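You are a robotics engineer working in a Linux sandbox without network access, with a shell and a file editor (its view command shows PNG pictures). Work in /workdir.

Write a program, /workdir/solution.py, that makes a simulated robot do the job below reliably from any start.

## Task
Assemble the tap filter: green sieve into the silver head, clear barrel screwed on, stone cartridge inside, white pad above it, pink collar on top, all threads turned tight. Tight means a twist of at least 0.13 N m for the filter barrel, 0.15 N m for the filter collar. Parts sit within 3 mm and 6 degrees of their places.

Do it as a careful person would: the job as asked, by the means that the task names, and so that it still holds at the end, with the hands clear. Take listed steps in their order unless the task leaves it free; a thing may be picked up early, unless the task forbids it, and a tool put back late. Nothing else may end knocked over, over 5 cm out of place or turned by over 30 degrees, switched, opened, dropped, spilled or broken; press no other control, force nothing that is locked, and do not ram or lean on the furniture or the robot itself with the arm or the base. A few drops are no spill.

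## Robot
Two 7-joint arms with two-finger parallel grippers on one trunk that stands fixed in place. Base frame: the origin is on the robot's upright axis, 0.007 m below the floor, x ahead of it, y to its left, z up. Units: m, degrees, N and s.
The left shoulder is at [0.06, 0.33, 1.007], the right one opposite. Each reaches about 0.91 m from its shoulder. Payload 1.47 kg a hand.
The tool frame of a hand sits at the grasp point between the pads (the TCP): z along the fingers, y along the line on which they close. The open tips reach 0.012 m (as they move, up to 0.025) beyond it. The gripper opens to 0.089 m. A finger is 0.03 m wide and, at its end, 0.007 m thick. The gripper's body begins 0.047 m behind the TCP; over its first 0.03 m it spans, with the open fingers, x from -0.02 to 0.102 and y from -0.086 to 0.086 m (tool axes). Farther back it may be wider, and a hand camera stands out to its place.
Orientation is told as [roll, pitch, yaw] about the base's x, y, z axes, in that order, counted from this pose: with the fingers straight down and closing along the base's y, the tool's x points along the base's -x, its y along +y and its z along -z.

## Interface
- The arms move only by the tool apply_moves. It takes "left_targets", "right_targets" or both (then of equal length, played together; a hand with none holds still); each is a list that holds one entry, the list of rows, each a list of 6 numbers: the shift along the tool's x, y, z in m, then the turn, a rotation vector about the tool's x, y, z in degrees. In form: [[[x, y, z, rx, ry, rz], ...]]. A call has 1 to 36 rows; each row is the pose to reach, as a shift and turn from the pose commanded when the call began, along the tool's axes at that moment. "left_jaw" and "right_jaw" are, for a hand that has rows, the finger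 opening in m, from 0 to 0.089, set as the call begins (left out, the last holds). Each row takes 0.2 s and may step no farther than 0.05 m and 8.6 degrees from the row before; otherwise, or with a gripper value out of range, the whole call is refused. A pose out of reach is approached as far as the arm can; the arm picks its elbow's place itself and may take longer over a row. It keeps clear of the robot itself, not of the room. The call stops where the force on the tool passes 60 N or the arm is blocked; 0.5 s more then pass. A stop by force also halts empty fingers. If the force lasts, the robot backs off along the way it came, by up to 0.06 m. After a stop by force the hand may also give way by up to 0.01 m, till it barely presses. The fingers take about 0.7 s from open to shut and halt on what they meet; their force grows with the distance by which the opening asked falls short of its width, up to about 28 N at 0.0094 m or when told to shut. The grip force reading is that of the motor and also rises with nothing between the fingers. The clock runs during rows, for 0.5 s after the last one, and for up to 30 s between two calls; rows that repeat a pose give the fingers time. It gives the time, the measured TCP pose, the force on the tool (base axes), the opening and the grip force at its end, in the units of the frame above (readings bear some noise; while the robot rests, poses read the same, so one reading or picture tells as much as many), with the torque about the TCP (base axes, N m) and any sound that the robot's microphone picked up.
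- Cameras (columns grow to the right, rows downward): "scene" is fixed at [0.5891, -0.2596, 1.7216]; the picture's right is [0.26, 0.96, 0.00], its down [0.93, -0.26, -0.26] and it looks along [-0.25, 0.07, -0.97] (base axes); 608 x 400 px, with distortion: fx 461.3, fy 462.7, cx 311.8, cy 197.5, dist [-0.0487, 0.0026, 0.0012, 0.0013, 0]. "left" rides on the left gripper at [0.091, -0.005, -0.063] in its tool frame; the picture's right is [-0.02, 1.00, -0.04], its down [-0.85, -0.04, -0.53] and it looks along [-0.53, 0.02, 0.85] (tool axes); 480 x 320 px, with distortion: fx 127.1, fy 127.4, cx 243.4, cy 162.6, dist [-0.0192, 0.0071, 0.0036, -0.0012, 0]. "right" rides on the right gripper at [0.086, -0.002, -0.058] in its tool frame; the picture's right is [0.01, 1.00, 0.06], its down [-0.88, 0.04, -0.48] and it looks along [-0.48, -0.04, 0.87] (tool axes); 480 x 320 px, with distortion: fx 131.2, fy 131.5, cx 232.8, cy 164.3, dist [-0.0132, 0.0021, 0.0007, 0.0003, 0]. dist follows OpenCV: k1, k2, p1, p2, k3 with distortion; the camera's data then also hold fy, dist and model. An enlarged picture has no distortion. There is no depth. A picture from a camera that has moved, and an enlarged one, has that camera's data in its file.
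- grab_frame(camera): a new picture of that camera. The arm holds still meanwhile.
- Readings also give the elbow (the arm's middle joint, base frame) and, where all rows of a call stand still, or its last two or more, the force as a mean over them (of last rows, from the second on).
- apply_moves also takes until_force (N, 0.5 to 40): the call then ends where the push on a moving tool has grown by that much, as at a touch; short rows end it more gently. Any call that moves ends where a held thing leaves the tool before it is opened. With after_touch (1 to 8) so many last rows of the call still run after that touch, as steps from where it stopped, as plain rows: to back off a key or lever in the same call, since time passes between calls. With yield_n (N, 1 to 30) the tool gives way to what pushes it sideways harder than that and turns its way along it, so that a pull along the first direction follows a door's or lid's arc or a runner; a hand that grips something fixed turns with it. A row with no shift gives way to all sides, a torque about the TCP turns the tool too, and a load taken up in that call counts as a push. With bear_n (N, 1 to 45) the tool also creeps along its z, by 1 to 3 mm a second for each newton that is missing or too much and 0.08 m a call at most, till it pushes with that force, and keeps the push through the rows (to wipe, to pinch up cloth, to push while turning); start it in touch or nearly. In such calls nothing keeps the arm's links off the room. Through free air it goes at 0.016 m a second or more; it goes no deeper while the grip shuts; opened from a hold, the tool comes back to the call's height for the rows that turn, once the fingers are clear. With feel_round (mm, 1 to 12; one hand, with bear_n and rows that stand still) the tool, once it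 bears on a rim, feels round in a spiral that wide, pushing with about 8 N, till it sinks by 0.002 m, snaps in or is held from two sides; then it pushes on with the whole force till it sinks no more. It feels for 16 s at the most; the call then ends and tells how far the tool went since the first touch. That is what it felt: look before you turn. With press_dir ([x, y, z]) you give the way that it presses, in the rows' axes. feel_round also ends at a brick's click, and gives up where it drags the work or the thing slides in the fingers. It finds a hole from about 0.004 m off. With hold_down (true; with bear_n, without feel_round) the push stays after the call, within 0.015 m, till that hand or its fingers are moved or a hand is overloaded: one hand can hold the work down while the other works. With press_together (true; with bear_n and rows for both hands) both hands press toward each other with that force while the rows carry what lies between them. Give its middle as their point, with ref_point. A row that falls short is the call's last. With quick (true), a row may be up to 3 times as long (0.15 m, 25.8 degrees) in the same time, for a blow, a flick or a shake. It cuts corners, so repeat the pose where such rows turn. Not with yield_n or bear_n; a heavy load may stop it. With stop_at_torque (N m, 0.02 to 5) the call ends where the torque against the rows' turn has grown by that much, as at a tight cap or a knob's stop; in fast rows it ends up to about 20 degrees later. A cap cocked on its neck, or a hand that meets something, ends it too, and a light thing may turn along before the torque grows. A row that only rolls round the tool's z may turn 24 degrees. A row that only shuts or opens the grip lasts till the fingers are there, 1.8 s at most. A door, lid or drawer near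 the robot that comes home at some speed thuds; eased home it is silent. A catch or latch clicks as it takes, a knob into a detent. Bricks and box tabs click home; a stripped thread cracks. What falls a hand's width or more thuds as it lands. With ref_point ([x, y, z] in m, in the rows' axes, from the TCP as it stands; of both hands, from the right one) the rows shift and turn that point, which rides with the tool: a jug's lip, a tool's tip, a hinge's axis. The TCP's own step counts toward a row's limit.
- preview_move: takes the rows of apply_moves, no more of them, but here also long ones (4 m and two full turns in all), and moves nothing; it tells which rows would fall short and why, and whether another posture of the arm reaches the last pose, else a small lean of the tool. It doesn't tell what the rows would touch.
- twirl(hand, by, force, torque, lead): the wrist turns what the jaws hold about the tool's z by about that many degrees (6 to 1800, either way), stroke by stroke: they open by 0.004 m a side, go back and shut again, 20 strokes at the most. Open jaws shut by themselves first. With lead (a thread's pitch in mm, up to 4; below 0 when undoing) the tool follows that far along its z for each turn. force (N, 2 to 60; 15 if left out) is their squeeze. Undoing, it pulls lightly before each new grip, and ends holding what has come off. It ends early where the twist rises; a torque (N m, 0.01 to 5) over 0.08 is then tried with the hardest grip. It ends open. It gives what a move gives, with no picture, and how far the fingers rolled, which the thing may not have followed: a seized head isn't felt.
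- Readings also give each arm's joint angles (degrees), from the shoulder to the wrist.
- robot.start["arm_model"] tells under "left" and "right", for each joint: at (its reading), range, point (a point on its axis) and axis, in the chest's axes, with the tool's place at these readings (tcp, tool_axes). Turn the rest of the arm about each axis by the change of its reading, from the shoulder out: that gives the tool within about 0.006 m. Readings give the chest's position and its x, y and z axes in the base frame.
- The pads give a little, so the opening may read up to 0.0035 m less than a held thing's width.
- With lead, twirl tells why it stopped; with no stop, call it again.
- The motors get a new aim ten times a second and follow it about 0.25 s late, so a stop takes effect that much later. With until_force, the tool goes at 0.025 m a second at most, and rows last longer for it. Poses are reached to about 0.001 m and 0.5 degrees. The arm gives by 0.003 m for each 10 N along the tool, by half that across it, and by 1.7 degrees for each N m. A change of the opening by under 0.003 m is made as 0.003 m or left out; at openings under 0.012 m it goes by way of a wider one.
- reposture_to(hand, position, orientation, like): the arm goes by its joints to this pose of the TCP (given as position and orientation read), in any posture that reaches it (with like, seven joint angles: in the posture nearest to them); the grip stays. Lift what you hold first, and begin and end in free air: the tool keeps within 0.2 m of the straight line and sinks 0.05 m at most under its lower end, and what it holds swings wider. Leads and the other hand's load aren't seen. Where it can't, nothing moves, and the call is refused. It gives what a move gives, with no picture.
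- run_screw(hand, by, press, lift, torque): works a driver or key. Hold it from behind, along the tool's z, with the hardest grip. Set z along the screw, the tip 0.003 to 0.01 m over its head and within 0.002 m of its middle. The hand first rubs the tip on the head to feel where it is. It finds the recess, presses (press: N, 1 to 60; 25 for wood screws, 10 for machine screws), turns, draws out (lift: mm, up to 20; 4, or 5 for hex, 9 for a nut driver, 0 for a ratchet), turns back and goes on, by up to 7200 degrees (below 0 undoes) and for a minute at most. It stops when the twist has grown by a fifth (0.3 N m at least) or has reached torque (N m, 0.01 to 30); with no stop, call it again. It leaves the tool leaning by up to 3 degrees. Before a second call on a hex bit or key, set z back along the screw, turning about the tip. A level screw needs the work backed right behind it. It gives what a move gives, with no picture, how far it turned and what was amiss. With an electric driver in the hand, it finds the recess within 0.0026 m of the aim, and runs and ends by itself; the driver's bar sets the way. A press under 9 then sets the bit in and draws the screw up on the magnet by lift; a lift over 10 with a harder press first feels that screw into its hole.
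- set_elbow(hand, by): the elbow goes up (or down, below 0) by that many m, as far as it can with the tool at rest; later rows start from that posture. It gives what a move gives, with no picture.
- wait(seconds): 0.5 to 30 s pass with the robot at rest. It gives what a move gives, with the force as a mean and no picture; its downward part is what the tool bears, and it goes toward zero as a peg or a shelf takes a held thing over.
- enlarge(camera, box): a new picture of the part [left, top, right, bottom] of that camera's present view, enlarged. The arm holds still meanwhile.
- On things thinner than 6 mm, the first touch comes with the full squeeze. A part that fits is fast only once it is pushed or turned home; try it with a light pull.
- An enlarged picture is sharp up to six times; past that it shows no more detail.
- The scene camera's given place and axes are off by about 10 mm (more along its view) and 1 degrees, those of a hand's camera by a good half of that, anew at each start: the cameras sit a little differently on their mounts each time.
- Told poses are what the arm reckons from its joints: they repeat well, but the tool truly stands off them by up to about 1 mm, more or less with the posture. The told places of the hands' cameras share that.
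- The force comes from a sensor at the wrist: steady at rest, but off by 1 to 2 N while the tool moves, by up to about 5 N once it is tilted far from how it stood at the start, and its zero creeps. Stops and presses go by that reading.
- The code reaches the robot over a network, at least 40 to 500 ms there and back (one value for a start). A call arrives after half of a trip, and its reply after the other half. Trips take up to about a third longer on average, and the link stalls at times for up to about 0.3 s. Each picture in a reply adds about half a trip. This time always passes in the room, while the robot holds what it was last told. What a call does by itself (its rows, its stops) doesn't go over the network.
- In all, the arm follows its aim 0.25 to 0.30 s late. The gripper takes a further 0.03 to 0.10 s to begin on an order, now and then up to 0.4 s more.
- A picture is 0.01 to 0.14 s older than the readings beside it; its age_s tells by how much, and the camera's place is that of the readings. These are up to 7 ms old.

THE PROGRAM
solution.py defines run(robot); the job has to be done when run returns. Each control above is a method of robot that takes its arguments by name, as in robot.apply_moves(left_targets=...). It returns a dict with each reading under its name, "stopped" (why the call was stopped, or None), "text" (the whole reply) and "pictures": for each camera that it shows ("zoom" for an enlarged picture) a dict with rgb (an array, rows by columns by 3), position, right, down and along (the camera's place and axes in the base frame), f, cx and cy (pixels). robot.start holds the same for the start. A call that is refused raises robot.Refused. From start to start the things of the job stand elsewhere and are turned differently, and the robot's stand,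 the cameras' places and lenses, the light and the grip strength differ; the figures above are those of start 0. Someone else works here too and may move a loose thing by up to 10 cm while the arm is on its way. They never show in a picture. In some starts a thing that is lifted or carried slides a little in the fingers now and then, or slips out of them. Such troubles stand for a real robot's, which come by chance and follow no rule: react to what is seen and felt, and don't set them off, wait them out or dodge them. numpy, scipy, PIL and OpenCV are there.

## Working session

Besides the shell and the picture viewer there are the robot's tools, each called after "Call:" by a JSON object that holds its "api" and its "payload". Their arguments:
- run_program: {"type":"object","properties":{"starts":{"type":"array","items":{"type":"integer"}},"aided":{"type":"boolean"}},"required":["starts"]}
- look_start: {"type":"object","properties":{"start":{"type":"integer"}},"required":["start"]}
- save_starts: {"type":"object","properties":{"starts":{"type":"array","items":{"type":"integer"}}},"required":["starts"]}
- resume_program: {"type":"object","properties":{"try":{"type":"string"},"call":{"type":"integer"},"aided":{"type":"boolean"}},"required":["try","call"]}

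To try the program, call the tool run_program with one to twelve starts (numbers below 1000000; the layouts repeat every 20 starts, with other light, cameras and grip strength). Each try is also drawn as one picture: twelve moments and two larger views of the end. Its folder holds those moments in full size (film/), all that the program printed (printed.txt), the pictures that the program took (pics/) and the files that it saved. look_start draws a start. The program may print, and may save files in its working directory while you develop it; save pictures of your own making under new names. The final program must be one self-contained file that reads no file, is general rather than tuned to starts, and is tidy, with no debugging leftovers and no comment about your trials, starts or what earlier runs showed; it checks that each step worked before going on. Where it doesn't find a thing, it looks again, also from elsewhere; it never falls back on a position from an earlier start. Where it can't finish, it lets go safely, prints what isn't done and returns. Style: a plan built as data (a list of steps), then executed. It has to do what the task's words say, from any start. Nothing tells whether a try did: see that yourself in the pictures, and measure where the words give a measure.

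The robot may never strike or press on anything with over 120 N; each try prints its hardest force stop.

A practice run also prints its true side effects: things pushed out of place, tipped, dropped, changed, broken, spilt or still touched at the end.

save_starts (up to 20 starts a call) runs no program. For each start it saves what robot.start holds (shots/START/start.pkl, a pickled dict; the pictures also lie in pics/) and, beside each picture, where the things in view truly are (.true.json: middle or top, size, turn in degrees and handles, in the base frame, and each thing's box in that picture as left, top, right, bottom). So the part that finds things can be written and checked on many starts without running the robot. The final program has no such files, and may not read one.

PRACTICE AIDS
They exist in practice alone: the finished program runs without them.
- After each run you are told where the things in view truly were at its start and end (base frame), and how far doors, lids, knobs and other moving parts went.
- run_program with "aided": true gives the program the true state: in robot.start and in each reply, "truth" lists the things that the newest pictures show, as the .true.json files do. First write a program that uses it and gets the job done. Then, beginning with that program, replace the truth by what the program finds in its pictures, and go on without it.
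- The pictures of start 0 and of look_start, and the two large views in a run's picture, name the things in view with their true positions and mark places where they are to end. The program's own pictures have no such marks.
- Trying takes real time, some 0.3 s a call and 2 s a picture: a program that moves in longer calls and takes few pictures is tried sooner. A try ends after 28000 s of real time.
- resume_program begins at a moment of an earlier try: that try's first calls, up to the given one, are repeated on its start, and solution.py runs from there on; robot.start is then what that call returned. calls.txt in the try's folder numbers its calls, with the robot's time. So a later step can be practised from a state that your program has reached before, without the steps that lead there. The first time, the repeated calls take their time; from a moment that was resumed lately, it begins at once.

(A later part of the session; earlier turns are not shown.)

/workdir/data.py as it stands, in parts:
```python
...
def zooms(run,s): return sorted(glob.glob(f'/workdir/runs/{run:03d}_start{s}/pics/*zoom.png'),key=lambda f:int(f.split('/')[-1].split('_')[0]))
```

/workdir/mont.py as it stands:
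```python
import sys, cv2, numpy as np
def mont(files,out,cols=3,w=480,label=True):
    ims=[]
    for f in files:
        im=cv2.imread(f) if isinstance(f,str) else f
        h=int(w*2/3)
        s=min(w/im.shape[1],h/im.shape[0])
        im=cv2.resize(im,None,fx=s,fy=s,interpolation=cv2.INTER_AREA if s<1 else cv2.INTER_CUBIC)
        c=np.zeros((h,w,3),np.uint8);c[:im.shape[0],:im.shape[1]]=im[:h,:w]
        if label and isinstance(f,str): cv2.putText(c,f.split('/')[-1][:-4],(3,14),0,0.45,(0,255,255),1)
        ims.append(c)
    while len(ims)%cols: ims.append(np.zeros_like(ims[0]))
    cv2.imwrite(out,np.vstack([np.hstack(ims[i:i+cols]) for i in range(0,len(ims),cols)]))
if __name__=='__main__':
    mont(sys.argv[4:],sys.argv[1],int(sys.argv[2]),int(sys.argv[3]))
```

Call:
{"api": "run_program", "payload": {"starts": [60,61,62,63,64,65,66,67,68,69,70,71], "aided": true}}

```text
start 60: the program ran to its end; ended at 193 s after 107 calls; force stops 0; side effects: none; picture: runs/026_start60/film.png
truly, at the start (base frame, m): filter head middle [0.377, -0.393, 0.77], turned -4.0 degrees; filter sieve middle [0.29, -0.438, 0.767], turned 91.0 degrees; stone cartridge middle [0.485, -0.142, 0.774], turned 43.0 degrees; filter pad middle [0.598, -0.332, 0.763], turned 31.0 degrees; filter barrel middle [0.403, -0.054, 0.784], turned -112.0 degrees; filter collar middle [0.34, -0.301, 0.77], turned -56.0 degrees; dial middle [0.615, -0.03, 0.805], turned to 0.0 degrees (shut 0.0, open 355.0); kitchen scale tare button middle [0.542, 0.041, 0.776], slid to -0.0 (shut 0.0, open 0.002); kitchen timer middle [0.615, -0.03, 0.774], turned -76.0 degrees; measuring jug middle [0.629, -0.194, 0.83], turned -115.0 degrees; kitchen scale middle [0.572,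 0.138, 0.766], turned -50.0 degrees
truly, at the end (base frame, m): filter head middle [0.388, -0.222, 0.77], turned 22.0 degrees; filter sieve middle [0.463, -0.307, 0.767], turned 90.0 degrees; stone cartridge middle [0.485, -0.142, 0.774], turned 43.0 degrees; filter pad middle [0.598, -0.332, 0.763], turned 31.0 degrees; filter barrel middle [0.403, -0.054, 0.784], turned -112.0 degrees; filter collar middle [0.34, -0.301, 0.77], turned -56.0 degrees; measuring jug middle [0.629, -0.194, 0.83], turned -115.0 degrees; dial middle [0.615, -0.03, 0.805], turned to 0.0 degrees (shut 0.0, open 355.0); kitchen timer middle [0.615, -0.03, 0.774], turned -76.0 degrees; kitchen scale tare button middle [0.542, 0.041, 0.776], slid to -0.0 (shut 0.0, open 0.002); rice cooker lid middle [0.848, -0.354, 0.966], turned -37.0 degrees; rice cooker heat dial middle [0.772, -0.455, 0.808], turned to 210.0 degrees (shut 210.0, open 0.0); rice cooker middle [0.848, -0.354, 0.849], turned -37.0 degrees; kitchen scale middle [0.572, 0.138, 0.766], turned -50.0 degrees
truly, parts that move: dial turns from 0 (shut) to 355 (open) degrees: 0 at the start, 0 to 0 on the way, 0 at the end; kitchen scale tare button slides from 0 (shut) to 2 (open) mm: -0 at the start, -0 to -0 on the way, -0 at the end; food cupboard door turns from 0 (shut) to 88 (open) degrees: 0 at the start, 0 to 0 on the way, 0 at the end; top drawer slides from 0 (shut) to 380 (open) mm: 0 at the start, 0 to 0 on the way, 0 at the end; rice cooker heat dial turns from 210 (shut) to 0 (open) degrees: 210 at the start, 210 to 210 on the way, 210 at the end
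Setback while trying to calibrate the right camera: the barrel is not to be seen where it should be
Setback while trying to put the sieve into the head: the right hand finds no free way
Setback while trying to put the sieve into the head: not found standing on the counter: collar, sieve, cartridge, pad, barrel, head
Setback while trying to put the sieve into the head: not found standing on the counter: collar, sieve, cartridge, pad, barrel, head
Setback while trying to let go safely: the right hand finds no free way
Not done: put the sieve into the head; screw the barrel on; turn the barrel tight; check the barrel's seat; put the cartridge into the barrel; lay the pad on the cartridge; screw the collar on; turn the collar tight; check the collar's seat; take the hands away

start 61: the program ran to its end; ended at 613 s after 300 calls; force stops 0; side effects: none; picture: runs/026_start61/film.png
truly, at the start (base frame, m): filter head middle [0.651, -0.027, 0.77], turned 16.0 degrees; filter sieve middle [0.699, 0.114, 0.768], turned 161.0 degrees; stone cartridge middle [0.578, 0.128, 0.774], turned -36.0 degrees; filter pad middle [0.909, 0.144, 0.763], turned -138.0 degrees; filter barrel middle [0.672, -0.137, 0.785], turned 105.0 degrees; filter collar middle [0.471, 0.174, 0.771], turned -17.0 degrees; dial middle [0.639, 0.298, 0.806], turned to 0.0 degrees (shut 0.0, open 355.0); kitchen timer middle [0.639, 0.298, 0.775], turned -60.0 degrees; kitchen scale tare button middle [0.441, 0.435, 0.777], slid to -0.0 (shut 0.0, open 0.002); measuring jug middle [0.8, 0.254, 0.83], turned -32.0 degrees
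truly, at the end (base frame, m): filter head middle [0.576, 0.043, 0.77], turned 163.0 degrees; filter sieve middle [0.576, 0.043, 0.772], turned -48.0 degrees; stone cartridge middle [0.576, 0.044, 0.799], turned -44.0 degrees; filter pad middle [0.909, 0.144, 0.763], turned -138.0 degrees; filter barrel middle [0.576, 0.043, 0.802], turned -53.0 degrees; filter collar middle [0.471, 0.174, 0.771], turned -17.0 degrees; kitchen scale tare button middle [0.441, 0.435, 0.777], slid to -0.0 (shut 0.0, open 0.002); kitchen scale middle [0.526, 0.492, 0.767], turned -89.0 degrees
truly, parts that move: dial turns from 0 (shut) to 355 (open) degrees: 0 at the start, 0 to 0 on the way, 0 at the end; kitchen scale tare button slides from 0 (shut) to 2 (open) mm: -0 at the start, -0 to -0 on the way, -0 at the end; food cupboard door turns from 0 (shut) to 88 (open) degrees: 0 at the start, 0 to 0 on the way, 0 at the end; rice cooker heat dial turns from 210 (shut) to 0 (open) degrees: 210 at the start, 210 to 210 on the way, 210 at the end; top drawer slides from 0 (shut) to 380 (open) mm: 0 at the start, 0 to 0 on the way, 0 at the end; middle drawer slides from 0 (shut) to 380 (open) mm: 0 at the start, 0 to 0 on the way, 0 at the end
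Setback while trying to screw the barrel on: the barrel has slid in the fingers
Setback while trying to turn the barrel tight: there is no room to hold the filter with both hands
Setback while trying to lay the pad on the cartridge: the left hand fell short of its pose
Setback while trying to lay the pad on the cartridge: neither hand can get at the pad
Setback while trying to lay the pad on the cartridge: neither hand can get at the pad
Not done: lay the pad on the cartridge; screw the collar on; turn the collar tight; check the collar's seat; take the hands away

start 62: the program ran to its end; ended at 409 s after 249 calls; force stops 0; side effects: none; picture: runs/026_start62/film.png
truly, at the start (base frame, m): filter head middle [0.732, -0.25, 0.768], turned 110.0 degrees; filter sieve middle [0.703, -0.386, 0.766], turned -71.0 degrees; stone cartridge middle [0.683, -0.138, 0.772], turned 92.0 degrees; filter pad middle [0.606, -0.149, 0.762], turned -90.0 degrees; filter barrel middle [0.796, -0.095, 0.782], turned 78.0 degrees; filter collar middle [0.754, -0.181, 0.769], turned -51.0 degrees
truly, at the end (base frame, m): filter head middle [0.672, -0.223, 0.768], turned 39.0 degrees; filter sieve middle [0.672, -0.222, 0.77], turned -143.0 degrees; stone cartridge middle [0.671, -0.223, 0.795], turned 86.0 degrees; filter pad middle [0.653, -0.124, 0.762], turned -102.0 degrees; filter barrel middle [0.672, -0.223, 0.797], turned -154.0 degrees; filter collar middle [0.754, -0.181, 0.769], turned -51.0 degrees
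truly, parts that move: food cupboard door turns from 0 (shut) to 88 (open) degrees: 0 at the start, 0 to 0 on the way, 0 at the end; dial turns from 0 (shut) to 355 (open) degrees: 0 at the start, 0 to 0 on the way, 0 at the end; kitchen scale tare button slides from 0 (shut) to 2 (open) mm: -0 at the start, -0 to -0 on the way, -0 at the end; top drawer slides from 0 (shut) to 380 (open) mm: 51.2 at the start, 51.2 to 51.2 on the way, 51.2 at the end; middle drawer slides from 0 (shut) to 380 (open) mm: 72.6 at the start, 72.6 to 72.6 on the way, 72.6 at the end; rice cooker heat dial turns from 210 (shut) to 0 (open) degrees: 210 at the start, 210 to 210 on the way, 210 at the end
Setback while trying to lay the pad on the cartridge: the pad is not to be seen where it should be
Setback while trying to lay the pad on the cartridge: the pad is not to be seen where it should be
Setback while trying to lay the pad on the cartridge: the pad has slid in the fingers
Not done: lay the pad on the cartridge; screw the collar on; turn the collar tight; check the collar's seat; take the hands away

start 63: the program ran to its end; ended at 654 s after 291 calls; force stops 0; side effects: none; picture: runs/026_start63/film.png
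truly, at the start (base frame, m): filter head middle [0.553, 0.112, 0.769], turned 63.0 degrees; filter sieve middle [0.601, -0.261, 0.767], turned 49.0 degrees; stone cartridge middle [0.448, -0.351, 0.773], turned -84.0 degrees; filter pad middle [0.509, -0.083, 0.762], turned 91.0 degrees; filter barrel middle [0.413, -0.229, 0.784], turned 120.0 degrees; filter collar middle [0.479, -0.018, 0.77], turned 162.0 degrees; kitchen scale tare button middle [0.617, 0.254, 0.776], slid to -0.0 (shut 0.0, open 0.002); dial middle [0.655, -0.024, 0.805], turned to 0.0 degrees (shut 0.0, open 355.0); measuring jug middle [0.696, -0.159, 0.829], turned -39.0 degrees; kitchen timer middle [0.655, -0.024, 0.774], turned -71.0 degrees; kitchen scale middle [0.715, 0.225, 0.766], turned -139.0 degrees; top drawer middle [0.578, 0.215, 0.627], slid to 0.0 (shut 0.0, open 0.38)
truly, at the end (base frame, m): filter head middle [0.528, -0.314, 0.769], turned 95.0 degrees; filter sieve middle [0.528, -0.315, 0.771], turned 68.0 degrees; stone cartridge middle [0.528, -0.315, 0.798], turned 36.0 degrees; filter pad middle [0.527, -0.315, 0.82], turned -149.0 degrees; filter barrel middle [0.528, -0.314, 0.8], turned -71.0 degrees; filter collar middle [0.528, -0.314, 0.83], turned 41.0 degrees; measuring jug middle [0.696, -0.159, 0.829], turned -39.0 degrees; dial middle [0.655, -0.024, 0.805], turned to 0.0 degrees (shut 0.0, open 355.0)
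truly, parts that move: kitchen scale tare button slides from 0 (shut) to 2 (open) mm: -0 at the start, -0 to -0 on the way, -0 at the end; dial turns from 0 (shut) to 355 (open) degrees: 0 at the start, 0 to 0 on the way, 0 at the end; top drawer slides from 0 (shut) to 380 (open) mm: 0 at the start, 0 to 0 on the way, 0 at the end; food cupboard door turns from 0 (shut) to 88 (open) degrees: 0 at the start, 0 to 0 on the way, 0 at the end; rice cooker heat dial turns from 210 (shut) to 0 (open) degrees: 210 at the start, 210 to 210 on the way, 210 at the end; middle drawer slides from 0 (shut) to 380 (open) mm: 68.3 at the start, 68.3 to 68.3 on the way, 68.3 at the end
The tap filter is assembled.

start 64: the program ran to its end; ended at 834 s after 414 calls; force stops 0; side effects: none; picture: runs/026_start64/film.png
truly, at the start (base frame, m): filter head middle [0.598, -0.181, 0.752], turned 126.0 degrees; filter sieve middle [0.451, -0.128, 0.75], turned 116.0 degrees; stone cartridge middle [0.547, -0.289, 0.756], turned -3.0 degrees; filter pad middle [0.473, -0.325, 0.745], turned -117.0 degrees; filter barrel middle [0.617, 0.001, 0.766], turned -74.0 degrees; filter collar middle [0.49, -0.491, 0.752], turned -160.0 degrees; dial middle [0.743, -0.042, 0.788], turned to 0.0 degrees (shut 0.0, open 355.0); kitchen scale middle [0.734, 0.185, 0.749], turned -131.0 degrees; kitchen timer middle [0.743, -0.042, 0.757], turned -117.0 degrees; top drawer middle [0.603, 0.162, 0.61], slid to 0.0 (shut 0.0, open 0.38)
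truly, at the end (base frame, m): filter head middle [0.587, -0.185, 0.752], turned 172.0 degrees; filter sieve middle [0.586, -0.186, 0.754], turned 162.0 degrees; stone cartridge middle [0.587, -0.186, 0.78], turned -173.0 degrees; filter pad middle [0.587, -0.187, 0.801], turned 79.0 degrees; filter barrel middle [0.587, -0.185, 0.782], turned -174.0 degrees; filter collar middle [0.587, -0.185, 0.811], turned -39.0 degrees
truly, parts that move: dial turns from 0 (shut) to 355 (open) degrees: 0 at the start, 0 to 0 on the way, 0 at the end; top drawer slides from 0 (shut) to 380 (open) mm: 0 at the start, 0 to 0 on the way, 0 at the end; kitchen scale tare button slides from 0 (shut) to 2 (open) mm: -0 at the start, -0 to -0 on the way, -0 at the end; food cupboard door turns from 0 (shut) to 88 (open) degrees: 0 at the start, 0 to 0 on the way, 0 at the end; middle drawer slides from 0 (shut) to 380 (open) mm: 54.6 at the start, 54.6 to 54.6 on the way, 54.6 at the end; rice cooker heat dial turns from 210 (shut) to 0 (open) degrees: 210 at the start, 210 to 210 on the way, 210 at the end
Setback while trying to put the cartridge into the barrel: the cartridge has slid in the fingers
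Setback while trying to put the cartridge into the barrel: the cartridge slipped out of the fingers
Setback while trying to turn the collar tight: the left hand fell short of its pose
Setback while trying to turn the collar tight: the left hand fell short of its pose
Setback while trying to turn the collar tight: the left hand fell short of its pose
Not done: turn the collar tight; check the collar's seat; take the hands away

start 65: the program ran to its end; ended at 231 s after 140 calls; force stops 0; side effects: none; picture: runs/026_start65/film.png
truly, at the start (base frame, m): filter head middle [0.646, -0.099, 0.766], turned 168.0 degrees; filter sieve middle [0.625, -0.034, 0.764], turned 95.0 degrees; stone cartridge middle [0.705, -0.282, 0.77], turned 20.0 degrees; filter pad middle [0.63, -0.272, 0.759], turned -33.0 degrees; filter barrel middle [0.789, -0.102, 0.781], turned -43.0 degrees; filter collar middle [0.609, -0.457, 0.767], turned 23.0 degrees; kitchen scale tare button middle [0.818, 0.056, 0.773], slid to -0.0 (shut 0.0, open 0.002)
truly, at the end (base frame, m): filter head middle [0.646, -0.099, 0.766], turned 168.0 degrees; filter sieve middle [0.647, -0.1, 0.768], turned 93.0 degrees; stone cartridge middle [0.705, -0.282, 0.77], turned 20.0 degrees; filter pad middle [0.63, -0.272, 0.759], turned -33.0 degrees; filter barrel middle [0.788, -0.104, 0.781], turned -43.0 degrees; filter collar middle [0.609, -0.457, 0.767], turned 23.0 degrees
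truly, parts that move: kitchen scale tare button slides from 0 (shut) to 2 (open) mm: -0 at the start, -0 to -0 on the way, -0 at the end; dial turns from 0 (shut) to 355 (open) degrees: 0 at the start, 0 to 0 on the way, 0 at the end; rice cooker heat dial turns from 210 (shut) to 0 (open) degrees: 210 at the start, 210 to 210 on the way, 210 at the end; food cupboard door turns from 0 (shut) to 88 (open) degrees: 0 at the start, 0 to 0 on the way, 0 at the end; top drawer slides from 0 (shut) to 380 (open) mm: 75.2 at the start, 75.2 to 75.2 on the way, 75.2 at the end; middle drawer slides from 0 (shut) to 380 (open) mm: 75.7 at the start, 75.7 to 75.7 on the way, 75.7 at the end
Setback while trying to calibrate the right camera: the sieve is not to be seen where it should be
Setback while trying to screw the barrel on: the right hand finds no free way
Setback while trying to screw the barrel on: the right hand finds no free way
Setback while trying to screw the barrel on: the right hand finds no free way
Not done: screw the barrel on; turn the barrel tight; check the barrel's seat; put the cartridge into the barrel; lay the pad on the cartridge; screw the collar on; turn the collar tight; check the collar's seat; take the hands away

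start 66: the program ran to its end; ended at 368 s after 216 calls; force stops 0; side effects: none; picture: runs/026_start66/film.png
truly, at the start (base frame, m): filter head middle [0.644, 0.165, 0.753], turned -54.0 degrees; filter sieve middle [0.46, 0.121, 0.751], turned -179.0 degrees; stone cartridge middle [0.536, 0.029, 0.757], turned -126.0 degrees; filter pad middle [0.526, -0.113, 0.746], turned 86.0 degrees; filter barrel middle [0.513, 0.128, 0.767], turned 155.0 degrees; filter collar middle [0.663, -0.05, 0.754], turned 60.0 degrees; kitchen scale tare button middle [0.59, 0.342, 0.76], slid to -0.0 (shut 0.0, open 0.002); kitchen scale middle [0.69, 0.366, 0.75], turned -109.0 degrees
truly, at the end (base frame, m): filter head middle [0.621, 0.002, 0.764], turned 53.0 degrees; filter sieve middle [0.584, 0.027, 0.759], turned -127.0 degrees; stone cartridge middle [0.536, 0.029, 0.757], turned -126.0 degrees; filter pad middle [0.526, -0.113, 0.746], turned 86.0 degrees; filter barrel middle [0.595, 0.021, 0.764], turned 54.0 degrees; filter collar middle [0.663, -0.05, 0.754], turned 60.0 degrees
truly, parts that move: kitchen scale tare button slides from 0 (shut) to 2 (open) mm: -0 at the start, -0 to -0 on the way, -0 at the end; dial turns from 0 (shut) to 355 (open) degrees: 0 at the start, 0 to 0 on the way, 0 at the end; top drawer slides from 0 (shut) to 380 (open) mm: 26.7 at the start, 26.7 to 26.7 on the way, 26.7 at the end; rice cooker heat dial turns from 210 (shut) to 0 (open) degrees: 210 at the start, 210 to 210 on the way, 210 at the end; food cupboard door turns from 0 (shut) to 88 (open) degrees: 0 at the start, 0 to 0 on the way, 0 at the end
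Setback while trying to calibrate the right camera: the cartridge is not to be seen where it should be
Setback while trying to screw the barrel on: the barrel has slid in the fingers
Setback while trying to turn the barrel tight: the head slipped out of the fingers
Setback while trying to turn the barrel tight: neither hand can get at the head
Setback while trying to turn the barrel tight: neither hand can get at the head
Not done: turn the barrel tight; check the barrel's seat; put the cartridge into the barrel; lay the pad on the cartridge; screw the collar on; turn the collar tight; check the collar's seat; take the hands away

start 67: the program ran to its end; ended at 496 s after 273 calls; force stops 0; side effects: none; picture: runs/026_start67/film.png
truly, at the start (base frame, m): filter head middle [0.558, 0.04, 0.757], turned 33.0 degrees; filter sieve middle [0.478, 0.073, 0.755], turned -144.0 degrees; stone cartridge middle [0.534, -0.178, 0.761], turned 41.0 degrees; filter pad middle [0.526, -0.048, 0.751], turned 107.0 degrees; filter barrel middle [0.437, -0.183, 0.77], turned 112.0 degrees; filter collar middle [0.657, -0.294, 0.758], turned 36.0 degrees; kitchen scale tare button middle [0.582, 0.181, 0.765], slid to -0.0 (shut 0.0, open 0.002); kitchen scale middle [0.617, 0.276, 0.755], turned -53.0 degrees; dial middle [0.71, 0.041, 0.794], turned to 0.0 degrees (shut 0.0, open 355.0); kitchen timer middle [0.71, 0.041, 0.764], turned -51.0 degrees; measuring jug middle [0.743, -0.108, 0.819], turned -68.0 degrees; top drawer middle [0.498, 0.269, 0.616], slid to 0.0 (shut 0.0, open 0.38)
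truly, at the end (base frame, m): filter head middle [0.442, -0.072, 0.757], turned -74.0 degrees; filter sieve middle [0.442, -0.071, 0.759], turned 114.0 degrees; stone cartridge middle [0.442, -0.072, 0.783], turned 170.0 degrees; filter pad middle [0.442, -0.072, 0.803], turned -123.0 degrees; filter barrel middle [0.442, -0.072, 0.785], turned 137.0 degrees; filter collar middle [0.442, -0.072, 0.813], turned -49.0 degrees; measuring jug middle [0.743, -0.108, 0.819], turned -68.0 degrees
truly, parts that move: kitchen scale tare button slides from 0 (shut) to 2 (open) mm: -0 at the start, -0 to -0 on the way, -0 at the end; dial turns from 0 (shut) to 355 (open) degrees: 0 at the start, 0 to 0 on the way, 0 at the end; top drawer slides from 0 (shut) to 380 (open) mm: 0 at the start, 0 to 0 on the way, 0 at the end; food cupboard door turns from 0 (shut) to 88 (open) degrees: 0 at the start, 0 to 0 on the way, 0 at the end; rice cooker heat dial turns from 210 (shut) to 0 (open) degrees: 210 at the start, 210 to 210 on the way, 210 at the end
The tap filter is assembled.

start 68: the program ran to its end; ended at 404 s after 205 calls; force stops 0; side effects: none; picture: runs/026_start68/film.png
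truly, at the start (base frame, m): filter head middle [0.571, -0.359, 0.762], turned 16.0 degrees; filter sieve middle [0.448, -0.271, 0.76], turned -113.0 degrees; stone cartridge middle [0.588, -0.264, 0.766], turned -120.0 degrees; filter pad middle [0.415, -0.517, 0.755], turned -150.0 degrees; filter barrel middle [0.489, -0.196, 0.777], turned -37.0 degrees; filter collar middle [0.567, -0.533, 0.763], turned -68.0 degrees; kitchen scale tare button middle [0.678, -0.041, 0.768], slid to -0.0 (shut 0.0, open 0.002); kitchen scale middle [0.766, 0.01, 0.758], turned -92.0 degrees
truly, at the end (base frame, m): filter head middle [0.571, -0.359, 0.762], turned 173.0 degrees; filter sieve middle [0.57, -0.359, 0.764], turned 47.0 degrees; stone cartridge middle [0.588, -0.264, 0.766], turned -120.0 degrees; filter pad middle [0.415, -0.517, 0.755], turned -150.0 degrees; filter barrel middle [0.571, -0.359, 0.795], turned -40.0 degrees; filter collar middle [0.567, -0.533, 0.763], turned -68.0 degrees
truly, parts that move: kitchen scale tare button slides from 0 (shut) to 2 (open) mm: -0 at the start, -0 to -0 on the way, -0 at the end; dial turns from 0 (shut) to 355 (open) degrees: 0 at the start, 0 to 0 on the way, 0 at the end; food cupboard door turns from 0 (shut) to 88 (open) degrees: 0 at the start, 0 to 0 on the way, 0 at the end; rice cooker heat dial turns from 210 (shut) to 0 (open) degrees: 210 at the start, 210 to 210 on the way, 210 at the end; top drawer slides from 0 (shut) to 380 (open) mm: 34.4 at the start, 34.4 to 34.4 on the way, 34.4 at the end
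Setback while trying to turn the barrel tight: the left hand fell short of its pose
Setback while trying to turn the barrel tight: the left hand fell short of its pose
Setback while trying to turn the barrel tight: the left hand fell short of its pose
Not done: turn the barrel tight; check the barrel's seat; put the cartridge into the barrel; lay the pad on the cartridge; screw the collar on; turn the collar tight; check the collar's seat; take the hands away

start 69: the program ran to its end; ended at 431 s after 260 calls; force stops 0; side effects: none; picture: runs/026_start69/film.png
truly, at the start (base frame, m): filter head middle [0.464, -0.389, 0.771], turned 101.0 degrees; filter sieve middle [0.549, -0.152, 0.769], turned 3.0 degrees; stone cartridge middle [0.493, 0.01, 0.775], turned -131.0 degrees; filter pad middle [0.731, -0.436, 0.764], turned 70.0 degrees; filter barrel middle [0.624, -0.057, 0.786], turned -178.0 degrees; filter collar middle [0.466, -0.071, 0.772], turned -52.0 degrees; dial middle [0.69, 0.002, 0.806], turned to 0.0 degrees (shut 0.0, open 355.0); kitchen timer middle [0.69, 0.002, 0.776], turned -75.0 degrees; kitchen scale middle [0.686, 0.218, 0.768], turned -55.0 degrees
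truly, at the end (base frame, m): filter head middle [0.491, -0.234, 0.771], turned -21.0 degrees; filter sieve middle [0.492, -0.236, 0.787], turned -117.0 degrees; stone cartridge middle [0.492, -0.234, 0.818], turned -166.0 degrees; filter pad middle [0.731, -0.436, 0.764], turned 70.0 degrees; filter barrel middle [0.491, -0.234, 0.803], turned -126.0 degrees; filter collar middle [0.466, -0.071, 0.772], turned -52.0 degrees
truly, parts that move: dial turns from 0 (shut) to 355 (open) degrees: 0 at the start, 0 to 0 on the way, 0 at the end; food cupboard door turns from 0 (shut) to 88 (open) degrees: 0 at the start, 0 to 0 on the way, 0 at the end; kitchen scale tare button slides from 0 (shut) to 2 (open) mm: -0 at the start, -0 to -0 on the way, -0 at the end; top drawer slides from 0 (shut) to 380 (open) mm: 0 at the start, 0 to 0 on the way, 0 at the end; rice cooker heat dial turns from 210 (shut) to 0 (open) degrees: 210 at the start, 210 to 210 on the way, 210 at the end; middle drawer slides from 0 (shut) to 380 (open) mm: 0 at the start, 0 to 0 on the way, 0 at the end
Setback while trying to calibrate the right camera: the collar is not to be seen where it should be
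Setback while trying to calibrate the right camera: the collar is not to be seen where it should be
Setback while trying to put the cartridge into the barrel: the cartridge sits +17 mm off its height
Setback while trying to put the cartridge into the barrel: the cartridge sits +16 mm off its height
Setback while trying to put the cartridge into the barrel: the cartridge sits +17 mm off its height
Not done: put the cartridge into the barrel; lay the pad on the cartridge; screw the collar on; turn the collar tight; check the collar's seat; take the hands away

start 70: the program ran to its end; ended at 99 s after 68 calls; force stops 0; side effects: none; picture: runs/026_start70/film.png
truly, at the start (base frame, m): filter head middle [0.503, -0.077, 0.768], turned 68.0 degrees; filter sieve middle [0.475, -0.338, 0.766], turned -8.0 degrees; stone cartridge middle [0.472, -0.216, 0.772], turned -42.0 degrees; filter pad middle [0.335, -0.409, 0.761], turned 69.0 degrees; filter barrel middle [0.427, -0.037, 0.782], turned -16.0 degrees; filter collar middle [0.543, -0.258, 0.768], turned -50.0 degrees; kitchen scale tare button middle [0.594, 0.066, 0.775], slid to -0.0 (shut 0.0, open 0.002); kitchen scale middle [0.66, 0.144, 0.765], turned -73.0 degrees; measuring jug middle [0.662, -0.283, 0.828], turned -145.0 degrees; dial middle [0.704, -0.122, 0.803], turned to 0.0 degrees (shut 0.0, open 355.0); kitchen timer middle [0.704, -0.122, 0.773], turned -122.0 degrees; top drawer middle [0.529, 0.148, 0.625], slid to 0.0 (shut 0.0, open 0.38)
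truly, at the end (base frame, m): filter head middle [0.503, -0.077, 0.768], turned 68.0 degrees; filter sieve middle [0.475, -0.338, 0.766], turned -8.0 degrees; stone cartridge middle [0.472, -0.216, 0.772], turned -42.0 degrees; filter pad middle [0.335, -0.409, 0.761], turned 69.0 degrees; filter barrel middle [0.427, -0.037, 0.782], turned -16.0 degrees; filter collar middle [0.543, -0.258, 0.768], turned -50.0 degrees; measuring jug middle [0.662, -0.283, 0.828], turned -145.0 degrees
truly, parts that move: kitchen scale tare button slides from 0 (shut) to 2 (open) mm: -0 at the start, -0 to -0 on the way, -0 at the end; dial turns from 0 (shut) to 355 (open) degrees: 0 at the start, 0 to 0 on the way, 0 at the end; top drawer slides from 0 (shut) to 380 (open) mm: 0 at the start, 0 to 0 on the way, 0 at the end; food cupboard door turns from 0 (shut) to 88 (open) degrees: 0 at the start, 0 to 0 on the way, 0 at the end; rice cooker heat dial turns from 210 (shut) to 0 (open) degrees: 210 at the start, 210 to 210 on the way, 210 at the end
Setback while trying to calibrate the right camera: the cartridge is not to be seen where it should be
Setback while trying to calibrate the right camera: the cartridge is not to be seen where it should be
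Setback while trying to calibrate the right camera: the cartridge is not to be seen where it should be
Not done: calibrate the right camera; measure where things stand; stand the head where there is room; put the sieve into the head; screw the barrel on; turn the barrel tight; check the barrel's seat; put the cartridge into the barrel; lay the pad on the cartridge; screw the collar on; turn the collar tight; check the collar's seat; take the hands away

start 71: the program ran to its end; ended at 761 s after 347 calls; force stops 0; side effects: none; picture: runs/026_start71/film.png
truly, at the start (base frame, m): filter head middle [0.472, -0.371, 0.762], turned -142.0 degrees; filter sieve middle [0.384, -0.263, 0.76], turned -112.0 degrees; stone cartridge middle [0.503, -0.502, 0.766], turned 117.0 degrees; filter pad middle [0.559, -0.386, 0.755], turned 109.0 degrees; filter barrel middle [0.496, -0.214, 0.777], turned -146.0 degrees; filter collar middle [0.553, -0.291, 0.762], turned -36.0 degrees; kitchen scale tare button middle [0.63, -0.088, 0.768], slid to -0.0 (shut 0.0, open 0.002); dial middle [0.649, -0.224, 0.797], turned to 0.0 degrees (shut 0.0, open 355.0); measuring jug middle [0.69, -0.347, 0.821], turned -129.0 degrees; kitchen timer middle [0.649, -0.224, 0.766], turned -127.0 degrees; kitchen scale middle [0.709, -0.023, 0.758], turned -83.0 degrees
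truly, at the end (base frame, m): filter head middle [0.462, -0.362, 0.762], turned -166.0 degrees; filter sieve middle [0.461, -0.362, 0.764], turned -138.0 degrees; stone cartridge middle [0.461, -0.362, 0.792], turned 114.0 degrees; filter pad middle [0.461, -0.362, 0.815], turned 119.0 degrees; filter barrel middle [0.462, -0.362, 0.794], turned -152.0 degrees; filter collar middle [0.462, -0.362, 0.826], turned 78.0 degrees; dial middle [0.649, -0.224, 0.797], turned to 0.0 degrees (shut 0.0, open 355.0); measuring jug middle [0.69, -0.347, 0.821], turned -129.0 degrees; kitchen timer middle [0.649, -0.224, 0.766], turned -127.0 degrees
truly, parts that move: kitchen scale tare button slides from 0 (shut) to 2 (open) mm: -0 at the start, -0 to -0 on the way, -0 at the end; dial turns from 0 (shut) to 355 (open) degrees: 0 at the start, 0 to 0 on the way, 0 at the end; food cupboard door turns from 0 (shut) to 88 (open) degrees: 0 at the start, 0 to 0 on the way, 0 at the end; rice cooker heat dial turns from 210 (shut) to 0 (open) degrees: 210 at the start, 210 to 210 on the way, 210 at the end; top drawer slides from 0 (shut) to 380 (open) mm: 0 at the start, 0 to 0 on the way, 0 at the end; middle drawer slides from 0 (shut) to 380 (open) mm: 0 at the start, 0 to 0 on the way, 0 at the end
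Setback while trying to turn the barrel tight: the head has slid in the fingers
Setback while trying to put the cartridge into the barrel: the cartridge is not to be seen where it should be
Setback while trying to turn the collar tight: the left hand fell short of its pose
Setback while trying to turn the collar tight: the left hand finds no free way
Setback while trying to turn the collar tight: the left hand finds no free way
Not done: turn the collar tight; check the collar's seat; take the hands away
```

```bash
cd /workdir; for s in 60 61 62 63 64 65 66 67 68 69 70 71; do echo "== $s"; grep -E "SETBACK|TEXT|calibrating|camera \[" runs/026_start$s/log.txt | sed 's/< .* attempt/</; s/<genexpr>//; s/is not to be seen where it should be/NOTSEEN/' | cut -c1-190; grep MAP runs/026_start$s/log.txt | tail -1 | cut -c1-200; done
```

```text
== 60
   calibrating on barrel
   SETBACK call 26 zoom 10 the barrel NOTSEEN < calibrate sight
   calibrating on barrel
   camera [-3.55  2.6  -0.79 -0.01  0.49  0.66] 1.015 0.741 9
   SETBACK call 95 zoom 37 the right hand finds no free way < drop_in bring_over take set_down reach
   SETBACK call 101 zoom 37 not found standing on the counter: collar, sieve, cartridge, pad, barrel, head < recover survey
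   SETBACK call 104 zoom 37 not found standing on the counter: collar, sieve, cartridge, pad, barrel, head < recover survey
   SETBACK call 107 zoom 37 the right hand finds no free way < attempt give_up withdraw rest reach
   MAP tim[3. 3.] col[0. 0.] sie[1. 0.] car[0. 0.] pad[1. 0.] bar[0. 1.] hea[1. 1.] z0 0.2 scale 1.015/1.002
== 61
   calibrating on collar
   camera [  0.19   0.33 -11.36   0.38   0.05   0.23] 1.020 0.640 9
   SETBACK call 102 zoom 36 the barrel has slid in the fingers < screw_on bring_over check_load
   SETBACK call 171 zoom 48 there is no room to hold the filter with both hands < tighten
   calibrating on collar
   SETBACK call 256 zoom 65 the left hand fell short of its pose < take lift calibrate try_reach move
   calibrating on collar
   camera [-0.05  6.82 -6.18  0.25  0.23 -0.57] 1.019 0.406 9
   SETBACK call 286 zoom 80 neither hand can get at the pad < attempt drop_in bring_over take lift
   SETBACK call 298 zoom 86 neither hand can get at the pad < attempt drop_in bring_over take lift
   MAP tim[0. 2.] col[-1. -2.] sie[-2.  0.] car[-2. -0.] pad[-3. -1.] bar[-2.  0.] hea[-2. -0.] z0 0.3 scale 1.020/1.006
== 62
   calibrating on cartridge
   camera [-2.04 -3.86  5.56  0.5  -0.33 -0.07] 0.935 0.705 9
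   SETBACK call 187 zoom 47 the pad NOTSEEN < attempt drop_in bring_over check_load sight
   SETBACK call 214 zoom 57 the pad NOTSEEN < attempt drop_in bring_over check_load sight
   SETBACK call 242 zoom 68 the pad has slid in the fingers < drop_in bring_over check_load
   MAP tim[0. 3.] col[-3.  1.] sie[-2. -0.] car[-2.  0.] pad[-1.  0.] bar[-3.  1.] hea[0. 0.] z0 0.0 scale 0.935/0.920
== 63
   calibrating on barrel
   camera [-3.39 -2.18 -5.95  0.48  0.43 -0.41] 1.000 0.654 9
   MAP tim[2. 2.] col[-1. -0.] sie[-1.  0.] car[-1.  1.] pad[-1.  0.] bar[-1.  0.] hea[-0. -0.] z0 -0.2 scale 1.000/0.982
== 64
   calibrating on sieve
   camera [-1.15  2.58 -8.26  0.31  0.06 -0.51] 0.965 0.909 9
   SETBACK call 166 zoom 38 the cartridge has slid in the fingers < drop_in bring_over check_load
   SETBACK call 188 zoom 46 the cartridge slipped out of the fingers < pick _c close_on move play
   SETBACK call 325 zoom 70 the left hand fell short of its pose < attempt tighten reach try_reach move
   SETBACK call 377 zoom 79 the left hand fell short of its pose < tighten rest reach try_reach move
   SETBACK call 410 zoom 88 the left hand fell short of its pose < tighten rest reach try_reach move
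   MAP tim[2. 2.] col[-0.  1.] sie[-1. -0.] car[-0.  1.] pad[-0.  1.] bar[-1.  0.] hea[-1.  1.] z0 1.5 scale 0.965/0.955
== 65
   calibrating on sieve
   SETBACK call 24 zoom 9 the sieve NOTSEEN < calibrate sight
   calibrating on head
   camera [ 2.82  0.86 -5.5  -0.5   0.42  0.05] 0.998 1.725 9
   SETBACK call 89 zoom 37 the right hand finds no free way < screw_on bring_over take set_down reach
   SETBACK call 111 zoom 45 the right hand finds no free way < screw_on bring_over take set_down reach
   SETBACK call 133 zoom 53 the right hand finds no free way < screw_on bring_over take set_down reach
   MAP tim[2. 2.] col[-0.  2.] sie[-1.  0.] car[-1.  1.] pad[-1.  1.] bar[-2. -0.] hea[-0.  1.] z0 0.4 scale 0.998/0.989
== 66
   calibrating on cartridge
   SETBACK call 27 zoom 10 the cartridge NOTSEEN < calibrate sight
   calibrating on cartridge
   SETBACK call 105 zoom 41 the barrel has slid in the fingers < screw_on bring_over check_load
   SETBACK call 165 zoom 53 the head slipped out of the fingers < attempt tighten try_reach move play
   calibrating on cartridge
   camera [ 0.97  5.89 -2.76  0.21 -0.09  0.04] 0.998 1.123 9
   SETBACK call 197 zoom 69 neither hand can get at the head < recover make_room lift
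   SETBACK call 212 zoom 76 neither hand can get at the head < recover make_room lift
   MAP tim[2. 4.] col[-1.  2.] sie[-1.  2.] car[-1.  1.] pad[-1.  2.] bar[-1.  2.] hea[-0.  2.] z0 0.2 scale 0.999/0.982
== 67
   calibrating on sieve
   camera [-0.89 -1.42 -0.38 -0.28 -0.1   0.21] 0.907 1.060 9
   MAP tim[1. 2.] col[-0.  0.] sie[-0. -2.] car[-0. -1.] pad[-0. -1.] bar[ 1. -1.] hea[-1. -1.] z0 0.2 scale 0.907/0.893
== 68
   calibrating on barrel
   camera [ 2.2  -0.88  1.72 -0.2  -0.29  0.14] 1.053 0.749 9
   SETBACK call 135 zoom 33 the left hand fell short of its pose < tighten rest reach try_reach move
   SETBACK call 168 zoom 42 the left hand fell short of its pose < tighten rest reach try_reach move
   SETBACK call 201 zoom 51 the left hand fell short of its pose < tighten rest reach try_reach move
   MAP tim[2. 1.] col[-2.  2.] sie[-1. -1.] car[-2.  0.] pad[-1.  0.] bar[-1. -1.] hea[-1.  0.] z0 0.6 scale 1.053/1.040
== 69
   calibrating on collar
   SETBACK call 26 zoom 10 the collar NOTSEEN < calibrate sight
   calibrating on collar
   SETBACK call 61 zoom 32 the collar NOTSEEN < calibrate sight
   calibrating on collar
   SETBACK call 224 zoom 77 the cartridge sits +17 mm off its height < drop_in check_insert
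   SETBACK call 240 zoom 84 the cartridge sits +16 mm off its height < drop_in check_insert
   SETBACK call 256 zoom 91 the cartridge sits +17 mm off its height < drop_in check_insert
   MAP tim[1. 3.] col[-2.  0.] sie[-1.  1.] car[-2.  0.] pad[-1.  2.] bar[-1.  1.] hea[-1.  1.] z0 -0.3 scale 1.033/1.013
== 70
   calibrating on cartridge
   SETBACK call 26 zoom 10 the cartridge NOTSEEN < calibrate sight
   calibrating on cartridge
   SETBACK call 45 zoom 20 the cartridge NOTSEEN < calibrate sight
   calibrating on cartridge
   SETBACK call 64 zoom 30 the cartridge NOTSEEN < calibrate sight
   MAP tim[16.  6.] col[-2. -1.] sie[-0. -5.] car[ 0. -1.] pad[-8. -7.] bar[2. 7.] hea[4. 4.] z0 -6.0 scale 0.970/0.958
== 71
   calibrating on sieve
   camera [ -4.6   -6.1  -11.4   -0.24   0.13  -0.24] 1.055 0.660 9
   SETBACK call 117 zoom 33 the head has slid in the fingers < tighten check_load
   SETBACK call 166 zoom 45 the cartridge NOTSEEN < lift pick _c close_on sight
   SETBACK call 296 zoom 68 the left hand fell short of its pose < tighten rest reach try_reach move
   SETBACK call 317 zoom 76 the left hand finds no free way < tighten reach
   SETBACK call 340 zoom 84 the left hand finds no free way < tighten reach
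   MAP tim[3. 1.] col[ 0. -1.] sie[-0. -1.] car[ 0. -0.] pad[0. 0.] bar[ 1. -1.] hea[ 0. -0.] z0 0.2 scale 1.055/1.040
```

```bash
cd /workdir && cat > z.py <<'E'
import sys
from data import *
# z.py run cols width start:zoom ...
run,cols,w=map(int,sys.argv[1:4]);fs=[]
for a in sys.argv[4:]:
    s,z=map(int,a.split(':'));f=f'tmp/{s}_{z}.png';cv2.imwrite(f,cv2.imread(zooms(run,s)[z-1]));fs.append(f)
import os;os.system(f'python3 mont.py tmp/m.png {cols} {w} '+' '.join(fs))
E
python3 z.py 26 4 400 60:10 66:10 69:10 70:10 65:9 62:47 62:57 62:68 61:36 64:38 66:41 71:33 71:45 69:76 69:77
```

```text
(no output)
```

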